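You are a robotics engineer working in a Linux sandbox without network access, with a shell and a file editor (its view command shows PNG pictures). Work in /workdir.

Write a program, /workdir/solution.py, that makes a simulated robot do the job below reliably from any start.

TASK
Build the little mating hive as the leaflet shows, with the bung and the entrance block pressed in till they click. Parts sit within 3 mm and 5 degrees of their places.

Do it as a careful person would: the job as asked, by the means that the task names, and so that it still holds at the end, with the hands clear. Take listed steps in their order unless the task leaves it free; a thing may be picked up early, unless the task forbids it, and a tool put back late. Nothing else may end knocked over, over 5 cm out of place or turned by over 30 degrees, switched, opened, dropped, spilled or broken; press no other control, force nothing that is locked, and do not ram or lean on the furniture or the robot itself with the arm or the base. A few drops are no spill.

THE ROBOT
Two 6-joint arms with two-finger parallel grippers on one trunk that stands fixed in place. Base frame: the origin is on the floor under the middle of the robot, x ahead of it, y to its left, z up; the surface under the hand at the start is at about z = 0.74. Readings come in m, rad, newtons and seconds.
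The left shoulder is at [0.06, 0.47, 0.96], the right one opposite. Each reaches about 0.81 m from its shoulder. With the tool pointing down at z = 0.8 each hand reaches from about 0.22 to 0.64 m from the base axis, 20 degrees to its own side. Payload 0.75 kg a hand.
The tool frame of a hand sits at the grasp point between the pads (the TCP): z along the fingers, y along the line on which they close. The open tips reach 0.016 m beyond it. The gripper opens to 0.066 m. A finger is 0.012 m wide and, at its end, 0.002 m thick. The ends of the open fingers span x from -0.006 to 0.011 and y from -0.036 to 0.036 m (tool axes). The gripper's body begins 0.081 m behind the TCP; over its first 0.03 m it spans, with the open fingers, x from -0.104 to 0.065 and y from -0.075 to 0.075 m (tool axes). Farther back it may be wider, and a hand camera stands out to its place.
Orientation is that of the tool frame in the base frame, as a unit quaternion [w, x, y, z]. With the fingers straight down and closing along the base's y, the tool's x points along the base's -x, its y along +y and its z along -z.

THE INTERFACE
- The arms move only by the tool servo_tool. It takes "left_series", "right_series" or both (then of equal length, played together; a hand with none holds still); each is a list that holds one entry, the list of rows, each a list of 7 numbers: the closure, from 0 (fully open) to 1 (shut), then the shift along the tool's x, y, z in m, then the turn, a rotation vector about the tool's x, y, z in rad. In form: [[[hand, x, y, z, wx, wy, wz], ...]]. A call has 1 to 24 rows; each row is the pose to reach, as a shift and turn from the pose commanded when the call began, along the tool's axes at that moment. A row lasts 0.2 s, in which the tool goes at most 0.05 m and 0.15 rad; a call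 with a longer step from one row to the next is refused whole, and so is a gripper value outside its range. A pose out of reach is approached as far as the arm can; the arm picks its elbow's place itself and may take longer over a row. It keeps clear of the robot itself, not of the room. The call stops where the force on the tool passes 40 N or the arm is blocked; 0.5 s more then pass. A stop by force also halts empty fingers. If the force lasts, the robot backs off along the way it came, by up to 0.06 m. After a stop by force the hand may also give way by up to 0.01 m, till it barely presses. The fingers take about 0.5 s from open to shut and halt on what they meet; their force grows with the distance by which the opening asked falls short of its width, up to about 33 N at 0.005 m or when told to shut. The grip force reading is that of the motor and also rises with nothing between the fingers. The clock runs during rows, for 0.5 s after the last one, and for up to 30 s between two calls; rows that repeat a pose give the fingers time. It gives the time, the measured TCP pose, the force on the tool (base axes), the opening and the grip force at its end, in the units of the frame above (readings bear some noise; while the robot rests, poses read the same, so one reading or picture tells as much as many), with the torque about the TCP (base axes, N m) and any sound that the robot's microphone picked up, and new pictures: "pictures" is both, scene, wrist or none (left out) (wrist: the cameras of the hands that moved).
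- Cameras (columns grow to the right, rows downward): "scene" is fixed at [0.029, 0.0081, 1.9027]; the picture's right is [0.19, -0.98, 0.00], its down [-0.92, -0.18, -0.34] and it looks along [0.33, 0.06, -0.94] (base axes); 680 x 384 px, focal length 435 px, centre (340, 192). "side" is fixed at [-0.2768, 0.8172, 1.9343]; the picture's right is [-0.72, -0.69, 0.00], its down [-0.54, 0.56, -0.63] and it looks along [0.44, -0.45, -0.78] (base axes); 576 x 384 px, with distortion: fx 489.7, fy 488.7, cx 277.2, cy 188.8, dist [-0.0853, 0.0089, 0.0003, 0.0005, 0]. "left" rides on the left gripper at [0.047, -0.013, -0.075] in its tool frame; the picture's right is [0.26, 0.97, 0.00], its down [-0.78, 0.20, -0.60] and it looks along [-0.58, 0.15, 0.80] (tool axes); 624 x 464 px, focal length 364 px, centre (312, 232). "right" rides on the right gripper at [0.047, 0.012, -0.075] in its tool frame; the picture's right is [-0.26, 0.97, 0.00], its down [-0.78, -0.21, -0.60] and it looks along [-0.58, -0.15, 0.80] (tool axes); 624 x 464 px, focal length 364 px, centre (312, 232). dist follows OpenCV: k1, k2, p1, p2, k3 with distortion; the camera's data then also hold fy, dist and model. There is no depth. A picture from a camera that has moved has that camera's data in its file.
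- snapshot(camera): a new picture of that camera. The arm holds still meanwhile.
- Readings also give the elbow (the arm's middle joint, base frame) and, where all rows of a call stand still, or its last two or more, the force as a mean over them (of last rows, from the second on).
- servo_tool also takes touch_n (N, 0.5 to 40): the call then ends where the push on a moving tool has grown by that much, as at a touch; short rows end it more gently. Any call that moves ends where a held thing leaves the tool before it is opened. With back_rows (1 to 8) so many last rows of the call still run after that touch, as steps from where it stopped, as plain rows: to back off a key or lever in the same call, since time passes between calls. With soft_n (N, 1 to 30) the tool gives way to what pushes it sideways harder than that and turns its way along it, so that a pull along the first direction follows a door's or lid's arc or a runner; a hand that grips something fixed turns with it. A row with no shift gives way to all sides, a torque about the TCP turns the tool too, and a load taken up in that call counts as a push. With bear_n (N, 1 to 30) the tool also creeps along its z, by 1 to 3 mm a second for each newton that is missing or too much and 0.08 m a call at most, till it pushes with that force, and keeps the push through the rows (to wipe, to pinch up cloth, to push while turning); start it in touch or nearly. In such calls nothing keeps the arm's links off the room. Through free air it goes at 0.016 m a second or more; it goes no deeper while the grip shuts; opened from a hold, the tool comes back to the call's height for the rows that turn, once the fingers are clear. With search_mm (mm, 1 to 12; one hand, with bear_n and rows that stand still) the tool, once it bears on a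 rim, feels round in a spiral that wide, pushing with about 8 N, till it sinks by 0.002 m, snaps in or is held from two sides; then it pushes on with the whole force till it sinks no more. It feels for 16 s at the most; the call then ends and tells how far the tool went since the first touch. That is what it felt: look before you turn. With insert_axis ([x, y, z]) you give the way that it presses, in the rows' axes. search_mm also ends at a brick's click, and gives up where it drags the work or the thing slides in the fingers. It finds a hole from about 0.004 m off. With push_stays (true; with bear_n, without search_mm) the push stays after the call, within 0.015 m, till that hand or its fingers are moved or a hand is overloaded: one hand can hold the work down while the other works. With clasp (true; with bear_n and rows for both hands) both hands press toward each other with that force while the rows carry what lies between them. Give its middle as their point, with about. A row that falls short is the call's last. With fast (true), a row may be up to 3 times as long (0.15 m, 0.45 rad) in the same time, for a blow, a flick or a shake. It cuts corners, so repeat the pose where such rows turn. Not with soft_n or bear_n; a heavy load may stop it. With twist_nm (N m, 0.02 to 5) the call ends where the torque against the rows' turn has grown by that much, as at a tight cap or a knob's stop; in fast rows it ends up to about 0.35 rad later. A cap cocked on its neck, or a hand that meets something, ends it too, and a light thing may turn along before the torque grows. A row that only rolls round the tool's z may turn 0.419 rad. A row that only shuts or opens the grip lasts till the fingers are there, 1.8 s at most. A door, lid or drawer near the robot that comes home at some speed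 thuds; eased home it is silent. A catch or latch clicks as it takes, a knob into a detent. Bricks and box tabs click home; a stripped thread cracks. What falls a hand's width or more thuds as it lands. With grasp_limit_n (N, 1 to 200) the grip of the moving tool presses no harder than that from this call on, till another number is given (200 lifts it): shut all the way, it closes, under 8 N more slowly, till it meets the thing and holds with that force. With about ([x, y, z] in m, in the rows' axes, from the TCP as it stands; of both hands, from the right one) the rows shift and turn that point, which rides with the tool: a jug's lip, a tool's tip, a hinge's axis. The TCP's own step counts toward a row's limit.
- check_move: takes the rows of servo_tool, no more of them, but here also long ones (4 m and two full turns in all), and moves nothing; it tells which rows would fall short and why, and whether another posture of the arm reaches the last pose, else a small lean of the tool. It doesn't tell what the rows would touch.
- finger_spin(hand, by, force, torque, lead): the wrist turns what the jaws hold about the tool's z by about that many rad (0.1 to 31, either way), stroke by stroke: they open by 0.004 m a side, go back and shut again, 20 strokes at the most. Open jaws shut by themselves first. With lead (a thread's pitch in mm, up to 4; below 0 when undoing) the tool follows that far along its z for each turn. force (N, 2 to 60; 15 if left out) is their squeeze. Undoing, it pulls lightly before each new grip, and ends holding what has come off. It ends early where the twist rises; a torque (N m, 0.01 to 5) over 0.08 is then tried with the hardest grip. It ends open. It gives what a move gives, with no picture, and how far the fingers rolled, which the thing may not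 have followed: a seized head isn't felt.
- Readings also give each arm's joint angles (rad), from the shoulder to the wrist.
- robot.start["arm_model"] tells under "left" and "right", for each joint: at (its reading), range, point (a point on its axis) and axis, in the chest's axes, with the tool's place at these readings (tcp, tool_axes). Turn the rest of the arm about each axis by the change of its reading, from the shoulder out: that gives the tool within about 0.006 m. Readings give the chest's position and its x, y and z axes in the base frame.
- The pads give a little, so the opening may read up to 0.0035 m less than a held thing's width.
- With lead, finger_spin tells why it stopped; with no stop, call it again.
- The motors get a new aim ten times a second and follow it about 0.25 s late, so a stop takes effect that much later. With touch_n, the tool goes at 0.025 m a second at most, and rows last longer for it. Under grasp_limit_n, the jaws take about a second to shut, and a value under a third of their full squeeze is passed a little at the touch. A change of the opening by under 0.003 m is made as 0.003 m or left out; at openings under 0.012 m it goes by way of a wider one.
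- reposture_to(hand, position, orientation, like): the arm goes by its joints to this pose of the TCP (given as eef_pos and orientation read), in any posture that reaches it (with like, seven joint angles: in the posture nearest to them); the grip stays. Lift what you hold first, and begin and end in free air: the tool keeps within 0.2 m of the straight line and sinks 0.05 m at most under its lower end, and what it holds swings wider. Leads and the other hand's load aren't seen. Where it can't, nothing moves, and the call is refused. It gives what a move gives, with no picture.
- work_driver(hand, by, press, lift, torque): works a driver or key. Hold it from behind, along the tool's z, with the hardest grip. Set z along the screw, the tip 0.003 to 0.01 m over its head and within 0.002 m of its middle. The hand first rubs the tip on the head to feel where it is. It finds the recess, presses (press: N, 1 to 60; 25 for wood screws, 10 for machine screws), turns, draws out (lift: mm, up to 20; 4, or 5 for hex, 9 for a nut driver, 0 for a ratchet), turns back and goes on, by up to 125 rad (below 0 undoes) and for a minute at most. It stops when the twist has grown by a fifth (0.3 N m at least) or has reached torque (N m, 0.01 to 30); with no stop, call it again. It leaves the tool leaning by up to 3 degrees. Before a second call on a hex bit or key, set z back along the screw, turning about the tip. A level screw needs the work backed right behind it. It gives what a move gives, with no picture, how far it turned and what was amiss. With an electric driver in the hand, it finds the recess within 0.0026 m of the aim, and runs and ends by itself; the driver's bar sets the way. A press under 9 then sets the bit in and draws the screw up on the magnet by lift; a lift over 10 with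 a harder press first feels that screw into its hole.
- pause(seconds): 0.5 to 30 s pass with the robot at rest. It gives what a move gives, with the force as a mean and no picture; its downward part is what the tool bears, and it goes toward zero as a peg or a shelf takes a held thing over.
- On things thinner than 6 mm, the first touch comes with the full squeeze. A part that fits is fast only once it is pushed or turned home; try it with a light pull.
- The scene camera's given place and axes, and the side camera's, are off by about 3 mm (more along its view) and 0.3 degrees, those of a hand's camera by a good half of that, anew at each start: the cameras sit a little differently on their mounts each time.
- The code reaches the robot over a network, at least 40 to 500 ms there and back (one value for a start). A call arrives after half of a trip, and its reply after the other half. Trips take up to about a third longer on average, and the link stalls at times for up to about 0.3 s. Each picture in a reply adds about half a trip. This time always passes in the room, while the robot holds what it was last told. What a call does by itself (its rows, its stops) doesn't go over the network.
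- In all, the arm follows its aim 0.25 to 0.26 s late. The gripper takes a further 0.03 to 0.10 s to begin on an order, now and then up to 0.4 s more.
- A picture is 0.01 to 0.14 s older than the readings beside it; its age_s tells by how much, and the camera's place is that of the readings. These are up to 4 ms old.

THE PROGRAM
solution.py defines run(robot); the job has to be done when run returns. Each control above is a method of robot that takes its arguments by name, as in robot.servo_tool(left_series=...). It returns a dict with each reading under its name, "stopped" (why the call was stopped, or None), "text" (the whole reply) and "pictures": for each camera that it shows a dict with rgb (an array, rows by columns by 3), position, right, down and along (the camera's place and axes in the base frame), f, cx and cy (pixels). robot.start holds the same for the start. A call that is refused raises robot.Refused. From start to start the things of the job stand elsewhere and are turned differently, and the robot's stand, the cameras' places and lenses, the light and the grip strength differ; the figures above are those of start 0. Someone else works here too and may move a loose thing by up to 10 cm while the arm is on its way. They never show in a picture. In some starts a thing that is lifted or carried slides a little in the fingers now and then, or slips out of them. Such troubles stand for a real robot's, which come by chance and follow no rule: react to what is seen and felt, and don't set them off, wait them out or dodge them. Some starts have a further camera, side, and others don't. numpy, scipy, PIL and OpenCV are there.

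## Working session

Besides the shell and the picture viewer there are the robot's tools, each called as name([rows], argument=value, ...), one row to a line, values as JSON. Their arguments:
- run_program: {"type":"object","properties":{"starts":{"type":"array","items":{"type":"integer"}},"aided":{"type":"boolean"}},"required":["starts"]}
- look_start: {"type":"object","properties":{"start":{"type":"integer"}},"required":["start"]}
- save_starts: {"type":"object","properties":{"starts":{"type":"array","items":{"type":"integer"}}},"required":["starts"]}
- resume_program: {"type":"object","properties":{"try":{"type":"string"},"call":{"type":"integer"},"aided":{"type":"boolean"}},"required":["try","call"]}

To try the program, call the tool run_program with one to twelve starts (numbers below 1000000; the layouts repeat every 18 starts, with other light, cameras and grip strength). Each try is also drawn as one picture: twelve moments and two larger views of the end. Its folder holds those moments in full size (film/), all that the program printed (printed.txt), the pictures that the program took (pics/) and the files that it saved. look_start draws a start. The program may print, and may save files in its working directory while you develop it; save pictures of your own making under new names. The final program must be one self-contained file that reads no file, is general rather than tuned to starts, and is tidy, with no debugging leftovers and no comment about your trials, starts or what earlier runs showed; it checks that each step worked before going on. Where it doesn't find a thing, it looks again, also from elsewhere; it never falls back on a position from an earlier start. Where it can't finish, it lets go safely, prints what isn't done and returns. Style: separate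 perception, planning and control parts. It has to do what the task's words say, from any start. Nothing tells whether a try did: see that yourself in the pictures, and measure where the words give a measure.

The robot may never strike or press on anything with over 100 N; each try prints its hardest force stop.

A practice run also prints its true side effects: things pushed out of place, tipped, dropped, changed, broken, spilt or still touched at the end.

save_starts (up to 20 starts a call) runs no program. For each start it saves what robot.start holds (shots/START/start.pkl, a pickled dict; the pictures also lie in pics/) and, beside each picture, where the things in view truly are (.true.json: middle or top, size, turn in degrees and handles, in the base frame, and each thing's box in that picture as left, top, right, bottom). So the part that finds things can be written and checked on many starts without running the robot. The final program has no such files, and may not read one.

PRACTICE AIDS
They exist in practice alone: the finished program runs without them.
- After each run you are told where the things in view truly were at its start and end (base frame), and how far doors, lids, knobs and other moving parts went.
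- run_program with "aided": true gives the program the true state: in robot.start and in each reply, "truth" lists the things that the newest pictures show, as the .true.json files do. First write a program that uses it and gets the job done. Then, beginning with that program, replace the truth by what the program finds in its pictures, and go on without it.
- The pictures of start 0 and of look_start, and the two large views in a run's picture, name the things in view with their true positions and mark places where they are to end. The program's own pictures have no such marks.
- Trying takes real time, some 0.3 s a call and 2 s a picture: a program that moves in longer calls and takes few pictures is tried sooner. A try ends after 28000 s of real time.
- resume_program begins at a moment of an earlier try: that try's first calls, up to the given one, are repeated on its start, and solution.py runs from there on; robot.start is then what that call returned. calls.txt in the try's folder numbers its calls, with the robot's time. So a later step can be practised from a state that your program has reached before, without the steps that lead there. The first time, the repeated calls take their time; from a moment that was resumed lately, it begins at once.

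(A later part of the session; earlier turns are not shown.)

```bash
cd /workdir/dev; cat src/30_perception.py src/35_survey.py
```

```text
# ============================================================ perception

class Thing:
    """A part or stand. It rests on the table (parent None), on a thing, or in a hand."""

    def __init__(self, name, kind, states):
        self.name, self.kind, self.shape, self.states = name, kind, SHAPES[kind], states
        self.parent = self.local = self.last_seen = None
        self.clicked, self.watched_from = False, []


class Hand:
    """An arm as the cameras know it.

    Its true joint angles are the readings plus a lasting offset and a part
    that drifts with the posture; its camera sits slightly off its mount.
    """

    def __init__(self, name, offset, drift, mount):
        self.name, self.kin = name, Kinematics(name)
        self.offset, self.drift, self.mount = offset, drift, mount
        self.q = self.q_seen = self.force = self.camera = None
        self.opening, self.lens = FULL_OPENING, None

    def hides(self, eye, rays, opening):
        """Which rays from a point in the tool frame pass through the gripper."""
        boxes = HAND_BOXES[((eye < HAND_BOXES[..., 0]) | (eye > HAND_BOXES[..., 1])).any(1)]
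        hidden = crosses_boxes(eye, rays, boxes + [-0.002, 0.002])
        for mirror in ([1, 1, 1], [1, -1, 1]):
            start = eye * mirror - [0, opening / 2, 0]
            hidden |= crosses_hull(start, rays * mirror, FINGER_WEDGE) | crosses_boxes(start, rays * mirror, FINGER_ROOT)
        return hidden

    def sees(self, points, opening):
        """Which points, given in the tool frame, the hand's own camera has in its picture."""
        pixels, seen = self.lens.project(self.camera, points)
        inside = ((pixels > 20) & (pixels < self.lens.size - 20)).all(-1) & (seen[..., 2] > 0)
        return inside & ~self.hides(self.camera[:3, 3], points - self.camera[:3, 3], opening)


class Lens:
    def __init__(self, data):
        self.focal, self.centre = data['f'], np.array([data['cx'], data['cy']]) - 0.5
        self.size = np.array(data['rgb'].shape[1::-1])

    def project(self, camera, points):
        """The pixels of some points, and the points in the camera's frame."""
        seen = apply(inverse(camera), points)
        return seen[..., :2] / np.maximum(seen[..., 2:], 1e-3) * self.focal + self.centre, seen


class Picture(Lens):
    def __init__(self, data, hand=None):
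        super().__init__(data)
        self.hand, self.rgb = hand, data['rgb']
        axes = Rotation.from_matrix(np.array([data['right'], data['down'], data['along']]).T)
        self.given = pose(axes.as_matrix(), data['position'])
        image = cv2.GaussianBlur(self.rgb.astype('f4'), (0, 0), 0.6)
        self.image = 2 * image - image.mean(2, keepdims=True)

    def gaps(self):
        """For each of twelve headings, every pixel's distance to the nearest edge that faces that way."""
        image = cv2.GaussianBlur(self.image, (0, 0), 0.9)
        gx, gy = (cv2.Sobel(image, -1, *order, scale=1 / 4) for order in ((1, 0), (0, 1)))
        doubled = ((gx + 1j * gy) ** 2).sum(-1)
        slope, heading = np.abs(doubled) ** 0.5, np.angle(doubled) / 2
        along = [np.int16(8 * slope * f(heading)) for f in (np.cos, np.sin)]
        edges = cv2.Canny(*along, 8 * 7, 8 * 14, L2gradient=True) > 0
        return np.array([cv2.distanceTransform((~edges | (np.cos(2 * heading - k * np.pi / 6) < 0.85)).astype('u1'),
                                               cv2.DIST_L2, 3) for k in range(12)])

    def edge_gap(self, pixels, headings):
        cells = np.clip(pixels + 0.5, 0, self.size - 1).astype(int)
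        return self.gaps[headings, cells[..., 1], cells[..., 0]]

    def edge_peaks(self, pixels, halves, normals, reach):
        """The distances and strengths of the strongest edges across each piece of outline."""
        steps = np.arange(-reach - 1.5, reach + 1.6, 0.5)
        grid = (pixels[:, None, None] + np.linspace(-1, 1, 5)[:, None, None] * halves[:, None, None]
                + steps[:, None] * normals[:, None, None]).reshape(-1, len(steps), 2).astype('f4')
        strips = cv2.remap(self.image, grid, None, cv2.INTER_CUBIC, borderMode=cv2.BORDER_REPLICATE)
        strips = strips.reshape(len(pixels), 5, len(steps), 3)
        slopes = strips[:, :, 2:] - strips[:, :, :-2]
        slope = np.linalg.norm(slopes.mean(1), axis=2)
        level = slope / (np.linalg.norm(slopes, axis=3).mean(1) + 1e-3)
        before, here, after = slope[:, :-2], slope[:, 1:-1], slope[:, 2:]
        strength = (here > before) * (here >= after) * here ** 2 / (here ** 2 + 25) * level[:, 1:-1] ** 4
        where = steps[2:-2] + 0.25 * (before - after) / np.minimum(before - 2 * here + after, -1e-6)
        best = np.argsort(-strength * (1 - 0.5 * np.abs(steps[2:-2]) / reach), axis=1)[:, :2 + reach // 4]
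        return np.take_along_axis(where, best, 1), np.take_along_axis(strength, best, 1)


def crosses_boxes(eye, rays, boxes):
    """For each ray from the eye: does it pass through one of the boxes before its end?"""
    t = (boxes - eye[:, None])[None] / np.where(np.abs(rays) < 1e-9, 1e-9, rays)[:, None, :, None]
    enter = np.minimum(t[..., 0], t[..., 1]).max(2)
    leave = np.maximum(t[..., 0], t[..., 1]).min(2)
    return ((enter < leave) & (enter < 1) & (leave > 0)).any(1)


def crosses_hull(eye, rays, planes):
    along = rays @ planes[:, :3].T
    t = (planes[:, 3] - planes[:, :3] @ eye) / np.where(np.abs(along) < 1e-9, 1e-9, along)
    enter, leave = np.where(along < 0, t, -np.inf).max(1), np.where(along < 0, np.inf, t).min(1)
    return (enter < leave) & (enter < 1) & (leave > 0)


def crosses_rounds(eye, rays, rounds):
    hit = np.zeros(len(rays), bool)
    a, b = (rays[:, :2] ** 2).sum(1), rays[:, :2] @ eye[:2]
    for radius, *heights in rounds:
        root = np.sqrt(np.maximum(b * b - a * (eye[:2] @ eye[:2] - radius ** 2), 0))
        t = np.sort((heights - eye[2]) / (rays[:, 2:] + 1e-9))
        enter = np.maximum((-b - root) / a, t[:, 0])
        hit |= (enter < np.minimum((root - b) / a, t[:, 1])) & (enter < 1)
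    return hit


class Trace:
    """Pieces of outline in some pictures: where they lie, how they run, and how the doubts move them.

    Distances across a piece count in grains: a pixel, or the width of a bevel if that shows larger.
    """

    BEVEL = 0.0008

    def __init__(self, pictures, pixels, halves, flow, scale, weight, number, shot):
        self.pictures, self.pixels, self.halves, self.flow = pictures, pixels, halves, flow
        self.weight, self.number, self.shot = weight, number, shot
        self.grain = np.maximum(self.BEVEL * scale, 1)
        self.normals = halves[:, ::-1] * [-1, 1] * (self.grain / np.linalg.norm(halves, axis=1))[:, None]
        self.slopes = (self.normals[:, None] @ flow)[:, 0] / self.grain[:, None] ** 2

    def basis(self):
        """The directions of doubt that the pictures can tell about."""
        gains, basis = np.linalg.eigh(self.slopes.T @ (self.slopes * self.weight[:, None]))
        return basis[:, gains > min(0.02, gains[-1] / 2)][:, -24:]

    def edges(self, reach):
        """For each piece: its motion across itself, and the distances and strengths of the edges near it."""
        found = [self.pictures[k].edge_peaks(self.pixels[self.shot == k], self.halves[self.shot == k],
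                                             self.normals[self.shot == k], reach) for k in np.unique(self.shot)]
        return (self.slopes, *map(np.concatenate, zip(*found)))

    def rough_guesses(self, random, count=3):
        """Searches far and wide for ways to bring the outlines near edges that run like them."""
        basis, total = self.basis(), np.cumsum(self.weight)
        some = np.searchsorted(total, (np.arange(160) + 0.5) / 160 * total[-1])
        flow, shot = (self.flow[some] @ basis).astype('f4'), self.shot[some]
        heading = np.round(np.arctan2(*self.normals[some].T[::-1]) / np.pi * 12).astype(int) % 12

        def scores(guesses, blur):
            places = np.tensordot(guesses.astype('f4'), flow, (-1, -1)) + self.pixels[some].astype('f4')
            gaps = np.concatenate([self.pictures[k].edge_gap(places[..., shot == k, :], heading[shot == k])
                                   for k in np.unique(shot)], -1)
            return 2 * min(total[-1], 160) * np.exp(-0.5 * (gaps / blur) ** 2).mean(-1) - 0.5 * (guesses ** 2).sum(-1)

        guesses = random.normal(size=(6000, basis.shape[1]))
        guesses = guesses[np.argsort(-scores(guesses, 5))[:60]]
        for blur, scatter in ((4, 0.3), (3, 0.15), (2.5, 0.07)):
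            brood = np.r_[guesses[None], guesses + scatter * random.normal(size=(60, *guesses.shape))]
            score = scores(brood, blur)
            guesses = brood[score.argmax(0), np.arange(len(guesses))][np.argsort(-score.max(0))[:35]]
        chosen = []
        for guess in guesses:
            if all(np.percentile(np.abs(flow @ (guess - other)), 75) > 4 for other in chosen):
                chosen.append(guess)
        return np.array(chosen[:count]) @ basis.T


class Match:
    """A step, in units of a spread of states, and how well it lays each piece of a trace on an edge."""

    def __init__(self, trace, spread, step, information, hits):
        self.trace, self.spread, self.step, self.information, self.hits = trace, spread, step, information, hits
        self.score = max((2 * hits - 1) @ trace.weight - 0.1 * step @ step, 1e-3)

    def share(self, pieces, doubt=0.3):
        weight = self.trace.weight * pieces
        return self.hits @ weight / (weight.sum() + doubt + 1e-9)

    def is_plausible(self):
        return self.step @ self.step < 25 + 3 * len(self.step)


class World:
    """One Kalman filter over the poses of all things and the errors of both arms."""

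    TOOL_ERROR = np.array([0.005, 0.006, 0.003, 0.055, 0.055, 0.07])
    DRIFT = np.array([0.002, 0.003, 0.004, 0.004, 0.005, 0.004])
    MOUNT = np.array([0.0015, 0.0015, 0.002, 0.003, 0.003, 0.003])

    def __init__(self):
        blocks = (slice(k, k + 6) for k in itertools.count(0, 6))
        self.things = {name: Thing(name, KINDS.get(name, name), next(blocks))
                       for name in ('floor', 'rack', 'holder', *KINDS)}
        self.hands = {name: Hand(name, *itertools.islice(blocks, 3)) for name in HANDS}
        self.x = np.zeros(next(blocks).start)
        self.P = np.zeros((len(self.x), len(self.x)))
        self.random = np.random.default_rng(0)
        self.keep_out, self.front_edge, self.left_edge = [], 0.2, 0.68
        for hand in self.hands.values():
            self.P[hand.drift, hand.drift] = np.diag(self.DRIFT ** 2)
            self.P[hand.mount, hand.mount] = np.diag(self.MOUNT ** 2)
            self.mistrust(hand, 1)

    def __getitem__(self, name):
        return self.things[name]

    def other(self, hand):
        return self.hands[HANDS[1 - HANDS.index(hand.name)]]

    def known(self):
        return [thing for thing in self.things.values() if thing.local is not None]

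    def lying(self):
        return [thing for thing in self.known() if thing.parent is None]

    def riders(self, body):
        """Everything that rests on a thing or is held in a hand."""
        near = [thing for thing in self.known() if thing.parent is body]
        return near + [rider for thing in near for rider in self.riders(thing)]

    @staticmethod
    def base(thing):
        """The thing that carries a thing, or the thing itself."""
        return thing.parent if isinstance(thing.parent, Thing) else thing

    def correction(self, hand, x=None):
        x = self.x if x is None else x
        return x[hand.offset] + x[hand.drift]

    def joints(self, hand, x=None):
        return hand.q + self.correction(hand, x)

    def pose(self, body, x=None):
        x = self.x if x is None else x
        if body is None:
            return np.eye(4)
        if isinstance(body, Hand):
            return body.kin.forward(self.joints(body, x))
        return self.pose(body.parent, x) @ body.local @ from_vector(x[body.states])

    def relative(self, body, frame):
        return inverse(self.pose(frame)) @ self.pose(body)

    def camera(self, picture, x=None):
        x, hand = self.x if x is None else x, picture.hand
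        if hand is None:
            return picture.given
        return self.pose(hand, x) @ hand.camera @ from_vector(x[hand.mount])

    def put(self, thing, parent, local, spread, about=np.eye(4)):
        """Starts afresh on a thing's pose; the spread is meant in its frame `about`."""
        thing.parent, thing.local = parent, local
        self.x[thing.states] = self.P[thing.states] = self.P[:, thing.states] = 0
        self.doubt(thing, spread, about)

    def forget(self, thing):
        if thing.local is not None and self.base(thing).local is not None:
            thing.last_seen = self.pose(thing)
        thing.parent = thing.local = None

    def doubt(self, thing, spread, about=np.eye(4)):
        root = adjoint(about) * spread
        self.P[thing.states, thing.states] += root @ root.T

    def mistrust(self, hand, share):
        """Allows for joint offsets of the kind that turn the tool more than they shift it."""
        working = hand.kin.inverse(shift(0.4, -0.17 * hand.kin.sign, 0.85) @ DOWN)
        root = np.c_[np.linalg.inv(hand.kin.jacobian(working)) * self.TOOL_ERROR, 0.006 * np.eye(6)]
        self.P[hand.offset, hand.offset] += share ** 2 * root @ root.T

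    def age(self, hand):
        """Lets the drifting part of an arm's error change with the way it has gone."""
        if hand.q_seen is not None:
            keep = np.exp(-np.linalg.norm(hand.q - hand.q_seen) / 2)
            self.x[hand.drift] *= keep
            self.P[hand.drift] *= keep
            self.P[:, hand.drift] *= keep
            self.P[hand.drift, hand.drift] += np.diag((1 - keep ** 2) * self.DRIFT ** 2 + 0.0004 ** 2)
        hand.q_seen = hand.q

    def _motion(self, body, x):
        """How each state moves a body: a 6 x N matrix of small motions in the base frame."""
        if isinstance(body, Thing):
            motion = self._motion(body.parent, x)
            motion[:, body.states] = adjoint(self.pose(body, x))
            return motion
        motion = np.zeros((6, len(x)))
        if body is not None:
            jacobian = body.kin.jacobian(self.joints(body, x), np.zeros(3))
            motion[:, body.offset] = motion[:, body.drift] = jacobian
        return motion

    def hidden(self, eye, points, x):
        hidden = np.zeros(len(points), bool)
        for body in self.known() + list(self.hands.values()):
            back = inverse(self.pose(body, x))
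            start = apply(back, [eye])[0]
            rays = apply(back, points) - start
            if isinstance(body, Hand):
                hidden |= body.hides(start, rays, body.opening)
                continue
            near = ~hidden & crosses_boxes(start, rays, body.shape.bounds[None] + [-0.002, 0.002])
            if near.any():
                hidden[near] = (crosses_boxes(start, rays[near], body.shape.solids + [8e-5, -8e-5])
                                | crosses_rounds(start, rays[near], body.shape.rounds))
        return hidden

    def outline(self, thing, picture, x):
        """The visible pieces of a thing's edges: middles, half lengths, and weights."""
        camera = self.camera(picture, x)
        ends = apply(self.pose(thing, x), thing.shape.pieces)
        pixels, seen = picture.project(camera, ends)
        length = np.linalg.norm(pixels[:, 1] - pixels[:, 0], axis=1) * (seen[..., 2].min(1) > 0.02)
        counts = np.clip(np.round(length / 14), length > 2.5, 6).astype(int)
        piece = np.repeat(np.arange(len(ends)), counts)
        share = (np.arange(len(piece)) - (np.cumsum(counts) - counts)[piece] + 0.5) / counts[piece]
        along = ends[piece, 1] - ends[piece, 0]
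        middles, halves = ends[piece, 0] + along * share[:, None], along * 0.35 / counts[piece, None]
        pixels = picture.project(camera, middles)[0]
        keep = ((pixels > 4) & (pixels < picture.size - 5)).all(1)
        if keep.any():
            tips = np.concatenate([(middles + halves)[keep], (middles - halves)[keep]])
            keep[keep] = ~self.hidden(camera[:3, 3], tips, x).reshape(2, -1).any(0)
        owners, sharpness = thing.shape.owners[piece[keep]], thing.shape.sharpness[piece[keep]]
        return middles[keep], halves[keep], sharpness / (1 + np.bincount(owners)[owners] / 6)

    def _trace(self, things, pictures, x, root):
        """The outlines in the pictures at the state x, and how the columns of root move them."""
        rows = []
        for shot, picture in enumerate(pictures):
            camera = self.camera(picture, x)
            own = self._motion(picture.hand, x)
            if picture.hand:
                own[:, picture.hand.mount] = adjoint(camera)
            for number, thing in enumerate(things):
                middles, halves, weights = self.outline(thing, picture, x)
                pixels, seen = picture.project(camera, middles)
                pull = np.eye(3)[:2] - seen[:, :2, None] / seen[:, 2:, None] * [0, 0, 1]
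                pull = pull * picture.focal / seen[:, 2:, None] @ camera[:3, :3].T
                flow = np.concatenate([pull, np.cross(middles[:, None], pull)], 2)
                rows.append((pixels, picture.project(camera, middles + halves)[0] - pixels,
                             flow @ ((self._motion(thing, x) - own) @ root), picture.focal / seen[:, 2],
                             weights, np.full(len(middles), number), np.full(len(middles), shot)))
        return Trace(pictures, *map(np.concatenate, zip(*rows)))

    def _refine(self, things, pictures, root, z, reach, scatter):
        """Draws a guess, in units of root, on to the edges near the outlines."""
        for stage in range(5):
            trace = self._trace(things, pictures, self.x + root @ z, root)
            if len(trace.weight) < 10:
                return None
            slopes, where, strength = trace.edges(reach)
            basis = trace.basis()
            guesses = (z @ basis)[None]
            if stage < 2 and reach > 4:
                guesses = np.r_[guesses, guesses + scatter * self.random.normal(size=(4 * reach, basis.shape[1]))]
            step, information, hits = settle(slopes @ basis, where + (slopes @ z)[:, None], strength,
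                                              trace.weight, guesses, min(reach / 4, 4))
            moved = np.percentile(np.abs(slopes @ (basis @ step - z)), 90)
            z, reach = basis @ step, 8 if moved > 4 else 4
            if moved < 0.5:
                break
        return Match(trace, root @ basis, step, information, hits)

    def fit(self, things, pictures, needed=0.66):
        """Fits the things' edges to the pictures and returns how much speaks for the fit, or 0.

        Guesses drawn from the filter's doubt are improved side by side; the filter
        takes up the best one if it is plausible and matches well.
        """
        values, vectors = np.linalg.eigh(self.P)
        root = vectors[:, values > 1e-13] * np.sqrt(values[values > 1e-13])
        trace = self._trace(things, pictures, self.x, root)
        if len(trace.weight) < 10:
            return 0.0
        doubt = np.percentile(np.linalg.norm(trace.flow, axis=(1, 2)) / trace.grain, 75)
        starts = [(np.zeros(root.shape[1]), int(min(2 * doubt + 4, 30)), 1)]
        if doubt > 5:
            starts += [(z, 10, 3 / doubt) for z in trace.rough_guesses(self.random)]
        matches = [match for start in starts if (match := self._refine(things, pictures, root, *start))]
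        if not matches:
            return 0.0
        best = max(matches, key=lambda match: match.score)
        agreeing = [p for k, p in enumerate(pictures) if best.share(best.trace.shot == k, 0) >= 0.5]
        if 0 < len(agreeing) < len(np.unique(best.trace.shot)):
            return self.fit(things, agreeing, needed)
        if not self._convinces(things, best, needed):
            return 0.0
        self.x = self.x + best.spread @ best.step
        self.P = self.P - best.spread @ (np.eye(len(best.step)) - np.linalg.inv(best.information)) @ best.spread.T
        return best.score

    def _convinces(self, things, match, needed):
        """Whether a fit lays enough of all the edges, and of the first thing's, on edges in the pictures."""
        def share(members):
            return match.share(np.array([thing in members for thing in things])[match.trace.number])

        shares = share(things), max(share(things[:1]), share(things[:1] + self.riders(things[0])))
        return min(shares) > needed - 0.07 and max(shares) > needed and match.is_plausible()

    def search(self, things, pictures, parent, guesses, spread, about=np.eye(4)):
        """Tries the first of the things at several poses and keeps the best fit, if there is one."""
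        thing = things[0]
        start = best = 0.0, self.x, self.P, thing.parent, thing.local
        for local in guesses:
            self.x, self.P = start[1].copy(), start[2].copy()
            self.put(thing, parent, local, spread, about)
            match = self.fit(things, pictures)
            if match > best[0]:
                best = match, self.x, self.P, parent, local
        match, self.x, self.P, thing.parent, thing.local = best
        return match


def settle(slopes, where, strength, weight, guesses, blur, noise=0.35):
    """Draws each guess toward the edges near it, ever more narrowly, and keeps the best.

    The guesses are in units of their prior spread. Returns the best one, its
    information matrix, and how well it lays each piece of outline on an edge.
    """
    unit = np.eye(slopes.shape[1])
    outer = (slopes[:, :, None] * slopes[:, None]).reshape(len(slopes), -1)
    for width in np.r_[np.geomspace(max(blur, 1), 0.5, 7), 0.5, 0.5]:
        near = strength * np.exp(-0.5 * ((where - (guesses @ slopes.T)[..., None]) / width) ** 2)
        total = near.sum(2)
        share = weight / (total + 0.15) / max(noise, 0.7 * width) ** 2
        score = np.log1p(total / 0.15) @ weight - 0.5 * (guesses ** 2).sum(1)
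        information = ((total * share) @ outer).reshape(-1, *unit.shape) + unit
        pull = ((near * where).sum(2) * share) @ slopes
        order = np.argsort(-score)[:max(1, int(0.7 * len(score)))]
        guesses = np.linalg.solve(information[order], pull[order, :, None])[..., 0]
    best = order[0]
    return guesses[0], information[best], np.minimum(2 * total[best], 1)


# Each material's red, green and blue as a multiple of the table's.
COLOURS = {'pine': (1.18, 1.21, 1.17), 'beech': (1.41, 1.47, 1.5), 'yellow': (1.27, 1.38, 0.89),
           'red': (0.99, 0.68, 0.77), 'green': (0.34, 0.67, 0.53), 'blue': (0.79, 1.14, 1.51),
           'white': (1.44, 1.74, 2.08), 'brown': (0.69, 0.66, 0.76), 'shade': (0.77, 0.77, 0.8),
           'grey': (1.09, 1.16, 1.24)}


def tones(rgb):
    """Brightness, redness and yellowness on a log scale."""
    axes = np.array([(1 / 3, 1 / 3, 1 / 3), (3, -3, 0), (0, 3, -3)], 'f4')
    return np.log(np.minimum(rgb, 255, dtype='f4') + 10) @ axes.T


class Template:
    """What shows of a thing and its riders from above: spots of colour and level edges."""

    def __init__(self, world, thing):
        self.rest = shift(z=-thing.shape.bounds[2, 0])
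        group = [(part.shape, self.rest @ world.relative(part, thing)) for part in [thing] + world.riders(thing)]

        def shows(points, covers):
            clear, eye = np.ones(len(points), bool), np.array([0, 0, 50.0])
            for shape, at in covers:
                clear &= ~crosses_boxes(eye, apply(inverse(at), points) - eye, shape.solids + [5e-4, -5e-4])
            return clear

        spots = np.concatenate([apply(at, shape.spots) for shape, at in group])
        materials = np.concatenate([shape.materials for shape, _ in group])
        keep = shows(spots, group[1:]) & np.isin(materials, list(COLOURS))
        self.spots, self.materials = spots[keep], materials[keep]
        kinds, index, counts = np.unique(self.materials, return_inverse=True, return_counts=True)
        self.weights = 1 / counts[index] / len(kinds)

        ends = np.concatenate([apply(at, shape.pieces) for shape, at in group])
        middles, along = ends.mean(1), ends[:, 1] - ends[:, 0]
        on_top = np.abs(middles[:, 2:] - self.spots[:, 2]).min(1) < 0.003
        lengths = np.cumsum(np.hypot(*along.T[:2]) * on_top * shows(middles, group))
        chosen = np.searchsorted(lengths, (np.arange(96) + 0.5) / 96 * lengths[-1])
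        self.edges, self.headings = middles[chosen], np.arctan2(*along[chosen].T[1::-1])
        self.radius = np.hypot(*self.edges.T[:2]).max()


class Survey:
    """A picture laid out over the table's plan, to find things wherever they lie."""

    CELL, BORDER = 0.003, 56
    ZONE = np.array([(0.2, 0.74), (-0.46, 0.76)])

    def __init__(self, picture, camera):
        self.picture, self.camera = picture, camera
        self.xs, self.ys = (np.arange(low / self.CELL - self.BORDER, high / self.CELL + self.BORDER) * self.CELL
                            for low, high in self.ZONE)
        self.inner = (slice(self.BORDER, -self.BORDER),) * 2
        self.image = picture.rgb.astype('f4')
        coarser = self.CELL * picture.focal / (camera[2, 3] - TABLE)
        if coarser > 1.5:
            self.image = cv2.GaussianBlur(self.image, (0, 0), 0.4 * coarser)
        self.maps = {}
        colours, seen = self._layer(0.0)
        middle = (slice(self.BORDER + 40, -self.BORDER - 10), slice(self.BORDER + 30, -self.BORDER - 50))
        self.table = np.median(colours[middle][seen[middle]] if seen[middle].any() else colours[0], axis=0)

    def _layer(self, height):
        grid = np.stack(np.broadcast_arrays(self.xs[:, None], self.ys, TABLE + height), -1)
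        pixels = self.picture.project(self.camera, grid)[0].astype('f4')
        seen = ((pixels > 1) & (pixels < self.picture.size - 2)).all(-1)
        return cv2.remap(self.image, np.clip(pixels, -9, 9999), None, cv2.INTER_LINEAR), seen

    def _map(self, height, material=None):
        """How like a material each cell is; with none, its edge's doubled heading as a complex number."""
        key = round(height / 0.004), material
        if key not in self.maps:
            colours, seen = self._layer(0.004 * key[0])
            colours = tones(colours)
            if material:
                colour = tones((self.table + 10) * COLOURS[material] - 10)
                spread = 0.3 * ((colour - tones(self.table)) ** 2).sum() + 0.02
                values = np.exp(-((colours - colour) ** 2).sum(-1) / spread)
            else:
                gx, gy = (cv2.Sobel(colours, -1, *order, scale=1 / 4) for order in ((0, 1), (1, 0)))
                values = ((gy - 1j * gx) ** 2).sum(-1) / ((gx ** 2 + gy ** 2).sum(-1) + 0.025)
            self.maps[key] = values * seen
        return self.maps[key]

    def table_edges(self, near, left):
        """The table's front x and left y, looking outward from those that it is known to reach."""
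        colours, seen = self._layer(0.0)
        unlike = np.linalg.norm(tones(colours) - tones(self.table), axis=2) + ~seen
        i, j = np.searchsorted(self.xs, near), np.searchsorted(self.ys, left)
        edges = []
        for lines in (unlike[i::-1, self.BORDER + 20:j], unlike[i:i + 70, j:].T):
            off = np.percentile(lines, 35, axis=1) > 0.24
            edges.append(self.CELL * max(np.argmax(np.r_[off[:-2] & off[1:-1] & off[2:], True]) - 2, 0))
        return near - edges[0], left + edges[1]

    def find(self, template, allowed):
        """The best score and pose for a template, its origin where `allowed(points)` says it may be."""
        places = np.stack(np.broadcast_arrays(self.xs[:, None], self.ys, TABLE), -1)[self.inner]
        free = allowed(places)
        if not free.any():
            return -np.inf, None
        left, top, columns, rows = cv2.boundingRect(free.astype('u1'))
        window = np.s_[top:top + rows, left:left + columns]
        places, barred = places[window], np.where(free[window], 0, -9).astype('f4')
        spots = [self._map(z, m) * np.float32(0.5 * w)
                 for z, m, w in zip(template.spots[:, 2], template.materials, template.weights)]
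        edges = [self._map(z) for z in template.edges[:, 2]]
        best, corner = (-np.inf, None), np.add((top, left), self.BORDER)
        for yaw in np.linspace(-np.pi, np.pi, int(max(1200 * template.radius, 48)), endpoint=False):
            cells = [np.round(apply(turn(2, yaw), points)[:, :2] / self.CELL).astype(int) + corner
                     for points in (template.spots, template.edges)]
            score = barred.copy()
            for values, (i, j) in zip(spots, cells[0]):
                score += values[i:i + rows, j:j + columns]
            a, b = np.nonzero(score > max(0.6 * score.max(), best[0] - 0.5))
            score = score[a, b]
            for values, (i, j), heading in zip(edges, cells[1], template.headings):
                score += 0.5 / len(edges) * (values[a + i, b + j] * np.exp(-2j * (heading + yaw))).real
            if len(score) and score.max() > best[0]:
                best = score.max(), on_table(*places[a, b][score.argmax(), :2], yaw) @ template.rest
        return best
```

```bash
cd /workdir/dev; cat src/20_models.py
```

```text
# ============================================================ models

TABLE = 0.74
HANDS = ('left', 'right')
DOWN = np.diag([-1.0, 1.0, -1.0, 1.0])


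class Shape:
    """A part made of boxes and round pieces, with the edges a camera can see.

    boxes: (x0, x1, y0, y1, z0, z1, material); material None cuts away.
    rounds: (radius, z0, z1) about the z axis.  rings: (x, radius, z) edges.
    bulk: coarser boxes for collision tests, if the boxes are too many.
    spots: (x, y, z, material) colours seen from above, besides those of the boxes' tops.
    blunt: (x, y) half sizes within which the edges are rounded and count for less.
    """

    PIECE = 12

    def __init__(self, boxes=(), rounds=(), rings=(), bulk=None, spots=(), blunt=(0, 0), upright_edges=True):
        spans = np.sort(np.array([b[:6] for b in boxes], float).reshape(-1, 3, 2))
        edges = self._box_edges(spans, [b[6] for b in boxes]) if boxes else []
        edges = [e for e in edges if upright_edges or e[0, 2] == e[1, 2]]
        pieces, owners = [], []
        for number, (a, b) in enumerate(edges):
            cuts = np.linspace(a, b, int(np.ceil(np.linalg.norm(b - a) / self.PIECE)) + 1)
            pieces += zip(cuts[:-1], cuts[1:])
            owners += [number] * (len(cuts) - 1)
        for number, (x, radius, z) in enumerate(rings):
            for k, a in enumerate(np.arange(16) * np.pi / 8):
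                middle = np.array([x + radius * np.cos(a), radius * np.sin(a), z])
                half = np.array([-np.sin(a), np.cos(a), 0]) * radius * 0.15
                pieces.append((middle - half, middle + half))
                owners.append(len(edges) + 4 * number + k // 4)
        self.pieces, self.owners = np.array(pieces) / 1000, np.array(owners)
        self.sharpness = np.where((np.abs(pieces)[..., :2] < blunt).all((1, 2)), 0.25, 1)
        self.solids = spans[[b[6] is not None for b in boxes]] / 1000
        self.rounds = np.array(rounds, float).reshape(-1, 3) / 1000
        self.bulk = self.solids if bulk is None else np.sort(np.reshape(bulk, (-1, 3, 2))) / 1000
        self.bounds = np.stack([self.bulk[..., 0].min(0), self.bulk[..., 1].max(0)], -1)
        self.skin, self.corners = skin(self.bulk), np.array(list(itertools.product(*self.bounds)))
        spots = list(spots)
        for (xs, ys, zs), box in zip(spans, boxes):
            across = [np.linspace(*s, 2 * int(np.ptp(s) ** 0.5 / 4 + 1) + 1)[1::2] for s in (xs, ys)]
            spots += [(x, y, zs[1], box[6]) for x, y in itertools.product(*across) if box[6]]
        self.spots, self.materials = np.array([s[:3] for s in spots]) / 1000, [s[3] for s in spots]

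    @staticmethod
    def _box_edges(spans, materials):
        """Edges of the union of the boxes, and seams between materials."""
        grid = [np.unique(spans[:, a]) for a in range(3)]
        names = [None] + sorted({m for m in materials if m})
        cells = np.zeros([len(g) + 1 for g in grid], int)
        for span, material in zip(spans, materials):
            where = tuple(slice(*(np.searchsorted(grid[a], span[a]) + 1)) for a in range(3))
            cells[where] = names.index(material)
        edges = []
        for axis in range(3):
            u, v = [k for k in range(3) if k != axis]
            c = cells.transpose(u, v, axis)
            a, b, d, e = c[:-1, :-1], c[1:, :-1], c[1:, 1:], c[:-1, 1:]
            flat = ((a == b) & (d == e)) | ((a == e) & (b == d))
            kind = (~flat & (a * b * d * e == 0)) * (1 + a + 8 * b + 64 * d + 512 * e)
            for i, j in zip(*np.nonzero(kind.any(2))):
                breaks = np.nonzero(np.diff(kind[i, j]))[0]
                for k0, k1 in zip(breaks[:-1], breaks[1:]):
                    if kind[i, j, k0 + 1]:
                        edge = np.zeros((2, 3))
                        edge[:, u], edge[:, v] = grid[u][i], grid[v][j]
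                        edge[:, axis] = grid[axis][[k0, k1]]
                        edges.append(edge)
        return edges


def skin(boxes, step=0.024):
    """Points spread over the faces of some boxes."""
    points = []
    for box in boxes:
        axes = [np.linspace(low, high, int((high - low) / step) + 2) for low, high in box]
        grid = np.stack(np.meshgrid(*axes), -1).reshape(-1, 3)
        points.append(grid[((grid == box[:, 0]) | (grid == box[:, 1])).any(1)])
    return np.concatenate(points)


CORNERS = list(itertools.product((-1, 1), (-1, 1)))


def floor_shape():
    base = [(-125, 125, -78, 78, 0, 15, 'pine'), (-55, 55, -108, -78, 0, 14, 'yellow')]
    post = [(99, 120.1, 51.7, 72.9), (94, 99, 64.9, 72.9), (112.1, 120.1, 46.8, 51.7),
            (94, 101.9, 46.8, 51.7), (94, 99, 51.7, 54.7)]
    posts = [(i * a, i * b, j * c, j * d, 15, 140, 'beech')
             for i, j in CORNERS for a, b, c, d in post]
    bulk = [b[:6] for b in base] + [(i * 94, i * 120, j * 47, j * 73, 15, 140) for i, j in CORNERS]
    return Shape(base + posts, bulk=bulk)


def long_wall_shape(inward, paint, cuts=()):
    y0, y1 = inward * 4.5, inward * 12.5
    teeth = [(-92, -87), (-69.3, -53.9), (-36.3, -20.9), (-3.3, 12.3), (29.8, 40.2), (53.9, 59)]
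    boxes = [(-98, 98, -4.5, 4.5, 0, 100, paint), (-92, 59, y0, y1, 72, 84, 'beech')]
    boxes += [(a, b, y0, y1, 84, 89.7, 'beech') for a, b in teeth]
    return Shape(boxes + list(cuts), bulk=[boxes[0][:6], (-92, 59, y0, y1, 72, 90)])


def rack_shape():
    rails = [(-121, 121, y + s * 5.5, y + s * 14.7, 8, 22, 'grey')
             for y in (-56, 0, 56) for s in (-1, 1)]
    return Shape([(-122, 122, -74, 74, 0, 8, 'grey')] + rails, bulk=[(-122, 122, -74, 74, 0, 22)])


def holder_shape():
    rails = [(-118, 118, s * 47, s * 58, 85, 96, 'grey') for s in (-1, 1)]
    legs = [(i * 107, i * 118, j * 47, j * 58, 6, 85, 'grey') for i, j in CORNERS]
    return Shape([(-118, 118, -58, 58, 0, 6, 'grey')] + rails + legs)


def frame_shape():
    top = (-8, 8, -54, 54, -14, 0, 'beech')
    bars = [(-8, 8, s * 37, s * 44, -90, -14, 'beech') for s in (-1, 1)]
    bars += [(-8, 8, -44, 44, -90, -83, 'beech'), (-1.5, 1.5, -37, 37, -83, -14, 'wax')]
    return Shape([top] + bars, bulk=[top[:6], (-8, 8, -44, 44, -90, -14)])


SHAPES = {
    'floor': floor_shape(),
    'rack': rack_shape(),
    'holder': holder_shape(),
    'back wall': long_wall_shape(-1, 'blue'),
    'front wall': long_wall_shape(1, 'yellow', [(-20.3, 20.3, -4.5, 4.5, 3.2, 13.2, None)]),
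    'end wall': Shape([(-51, 51, -4.5, 4.5, 0, 100, 'white')]),
    'block': Shape([(-24, 24, -16, 0, 0, 16, 'red'), (-19.7, 19.7, 0, 9, 4, 12.2, 'pine')]),
    'feeder': Shape([(-20, 20, -44, 44, 0, 80, 'green'), (-17.7, 17.7, -41.7, 41.7, 3, 80, None),
                     (-17, 17, -3, 3, 3, 96, 'green')], upright_edges=False,
                    spots=[(15 * i, 39 * j, z, 'green') for i, j in CORNERS for z in (0, 80)]),
    'excluder': Shape([(-6, 6, -54, 54, -14, 0, 'white'), (-2, 2, -46, 46, -97, -14, 'steel')]),
    'frame': frame_shape(),
    'crown': Shape([(-111, 111, -45.5, 45.5, 0, 8, 'pine'), (-92.5, 92.5, -64, 64, 0, 8, 'pine'),
                    (-38.5, 38.5, -8.6, 8.6, 8, 22, 'beech')],
                   rings=[(78, 12.4, 8)], spots=[(78, 0, 8, 'shade')]),
    'bung': Shape(rounds=[(15.6, 7.6, 19.4), (13.6, 19.4, 21.4), (11.8, 0, 7.6)],
                  rings=[(0, 13.8, 21.5), (0, 15.75, 19.5), (0, 15.75, 7.5)],
                  bulk=[(-14, 14, -14, 14, 0, 21.5)],
                  spots=[(6 * i, 6 * j, 21.5, 'brown') for i, j in CORNERS]),
    'roof': Shape([(-128.5, 128.5, -81.5, 81.5, 0, 28.7, 'red'),
                   (-109, 109, -10.2, 10.2, 28.7, 45.5, 'red')], blunt=(110, 11)),
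}

# The leaflet's steps: name, shape, and place on the floor (x to the right, y to the back).
QUARTER = turn(2, np.pi / 2)
LEAFLET = [
    ('back wall', 'back wall', mm(0, 59.8, 15.8)),
    ('left wall', 'end wall', mm(-107, 0, 15.8) @ QUARTER),
    ('right wall', 'end wall', mm(107, 0, 15.8) @ QUARTER),
    ('front wall', 'front wall', mm(0, -59.8, 15.8)),
    ('block', 'block', mm(0, -64.3, 15.8)),
    ('feeder', 'feeder', mm(78, 0, 15.8)),
    ('excluder', 'excluder', mm(47, 0, 113.8)),
    ('frame 1', 'frame', mm(-78, 0, 113.8)),
    ('frame 2', 'frame', mm(-45, 0, 113.8)),
    ('frame 3', 'frame', mm(-12, 0, 113.8)),
    ('frame 4', 'frame', mm(21, 0, 113.8)),
    ('crown', 'crown', mm(0, 0, 115.8)),
    ('bung', 'bung', mm(78, 0, 116.5)),
    ('roof', 'roof', mm(0, 0, 122)),
]
KINDS = {name: kind for name, kind, _ in LEAFLET}
PLACES = {name: place for name, _, place in LEAFLET}

# The slots of the two stands in which parts are delivered.
SLOTS = {
    'back wall': ('rack', mm(0, 56, 8)),
    'front wall': ('rack', mm(0, 0, 8)),
    'left wall': ('rack', mm(-68, -56, 8)),
    'right wall': ('rack', mm(68, -56, 8)),
    'excluder': ('holder', mm(94, 0, 110)),
    'frame 1': ('holder', mm(47, 0, 110)),
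    'frame 2': ('holder', mm(0, 0, 110)),
    'frame 3': ('holder', mm(-47, 0, 110)),
    'frame 4': ('holder', mm(-94, 0, 110)),
}

# The gripper in its tool frame: a finger is a stack of (z0, z1, x0, x1, thickness).
FULL_OPENING = 0.066
FINGER = np.array([(6, 16, -4, 9, 5), (-4, 6, -9, 12, 8), (-16, -4, -14, 16, 13),
                   (-30, -16, -21, 23, 19), (-52, -30, -30, 31, 25), (-76, -52, -23, 23, 25)]) / 1000
HAND_BOXES = np.array([(-26, 26, -76, 76, -102, -76), (44, 68, -26, 26, -90, -62),
                       (-108, -45, -30, 30, -138, -93), (-45, 45, -26, 26, -135, -84),
                       (-32, 32, -32, 32, -200, -135)]).reshape(-1, 3, 2) / 1000

# What a finger hides, more closely: a wedge bounded by planes (normal, distance), and its root.
FINGER_WEDGE = np.array([(0, -1, 0, 0.3), (0, -1, -0.08, 0.8), (0, 0, 1, 17), (0, 0, -1, 76), (1, 0.25, 0.32, 15),
                         (-1, 0.25, 0.32, 9), (0, 1, 0.36, 9), (0, 1, 0, 27), (1, 0, 0, 32)]) * [1, 1, 1, 0.001]
FINGER_ROOT = np.array([[(-26, 24.5), (12, 34), (-76, -42)]]) / 1000


def gripper_boxes(opening):
    fingers = [[(x0, x1), sorted((s * opening / 2, s * (opening / 2 + thickness))), (z0, z1)]
               for s in (-1, 1) for z0, z1, x0, x1, thickness in FINGER]
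    return np.concatenate([fingers, HAND_BOXES])


class Kinematics:
    """Forward and inverse kinematics of one arm, for single poses or stacks."""

    UPPER, FORE, HAND = (0.0596, 0.3), 0.3, 0.1997
    LOW = np.array([-2.9, -1.7, 0.3, -2.85, 0.05, -2.85])
    HIGH = np.array([2.9, 1.15, 2.95, 2.85, 2.1, 2.85])

    def __init__(self, hand):
        self.sign = -1 if hand == 'left' else 1
        self.shoulder = np.array([0.06, -0.47 * self.sign, 0.96])

    def frames(self, q):
        """The frames of the six joints and of the tool."""
        q = np.moveaxis(np.asarray(q, float), -1, 0)
        links = [turn(2, self.sign * q[0]), turn(1, q[1]),
                 shift(self.UPPER[0], 0, self.UPPER[1]) @ turn(1, q[2]), turn(2, self.sign * q[3]),
                 shift(z=self.FORE) @ turn(1, q[4]), turn(2, self.sign * q[5]), shift(z=self.HAND)]
        return list(itertools.accumulate(links, np.matmul, initial=shift(*self.shoulder)))[1:]

    def forward(self, q):
        return self.frames(q)[-1]

    def jacobian(self, q, at=None):
        """The motion of a point on the hand, the TCP if left out, for each joint."""
        frames = self.frames(q)
        at = frames[-1][:3, 3] if at is None else at
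        axes = [f[:3, k] * (self.sign if k == 2 else 1) for f, k in zip(frames, (2, 1, 1, 2, 1, 2))]
        return np.array([np.r_[np.cross(a, at - f[:3, 3]), a] for a, f in zip(axes, frames)]).T

    def inverse(self, T):
        """Joint angles for tool poses; NaN where the arm doesn't reach."""
        x, y, z = np.moveaxis(T[..., :3, 3] - self.HAND * T[..., :3, 2] - self.shoulder, -1, 0)
        upper, bend = np.hypot(*self.UPPER), np.arctan2(*self.UPPER)
        cosine = (x * x + y * y + z * z - upper ** 2 - self.FORE ** 2) / (2 * upper * self.FORE)
        elbow = np.arccos(np.clip(cosine, -1, 1))
        lift = np.arctan2(np.hypot(x, y), z) - np.arctan2(self.FORE * np.sin(elbow),
                                                          upper + self.FORE * np.cos(elbow))
        waist = np.arctan2(y, x)
        M = np.swapaxes(turn(2, waist) @ turn(1, lift + elbow), -1, -2) @ T
        q = np.stack([self.sign * waist, lift - bend, elbow + bend,
                      self.sign * np.arctan2(M[..., 1, 2], M[..., 0, 2]),
                      np.arccos(np.clip(M[..., 2, 2], -1, 1)),
                      self.sign * np.arctan2(M[..., 2, 1], -M[..., 2, 0])], -1)
        return np.where(((q > self.LOW) & (q < self.HIGH)).all(-1, keepdims=True), q, np.nan)
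```

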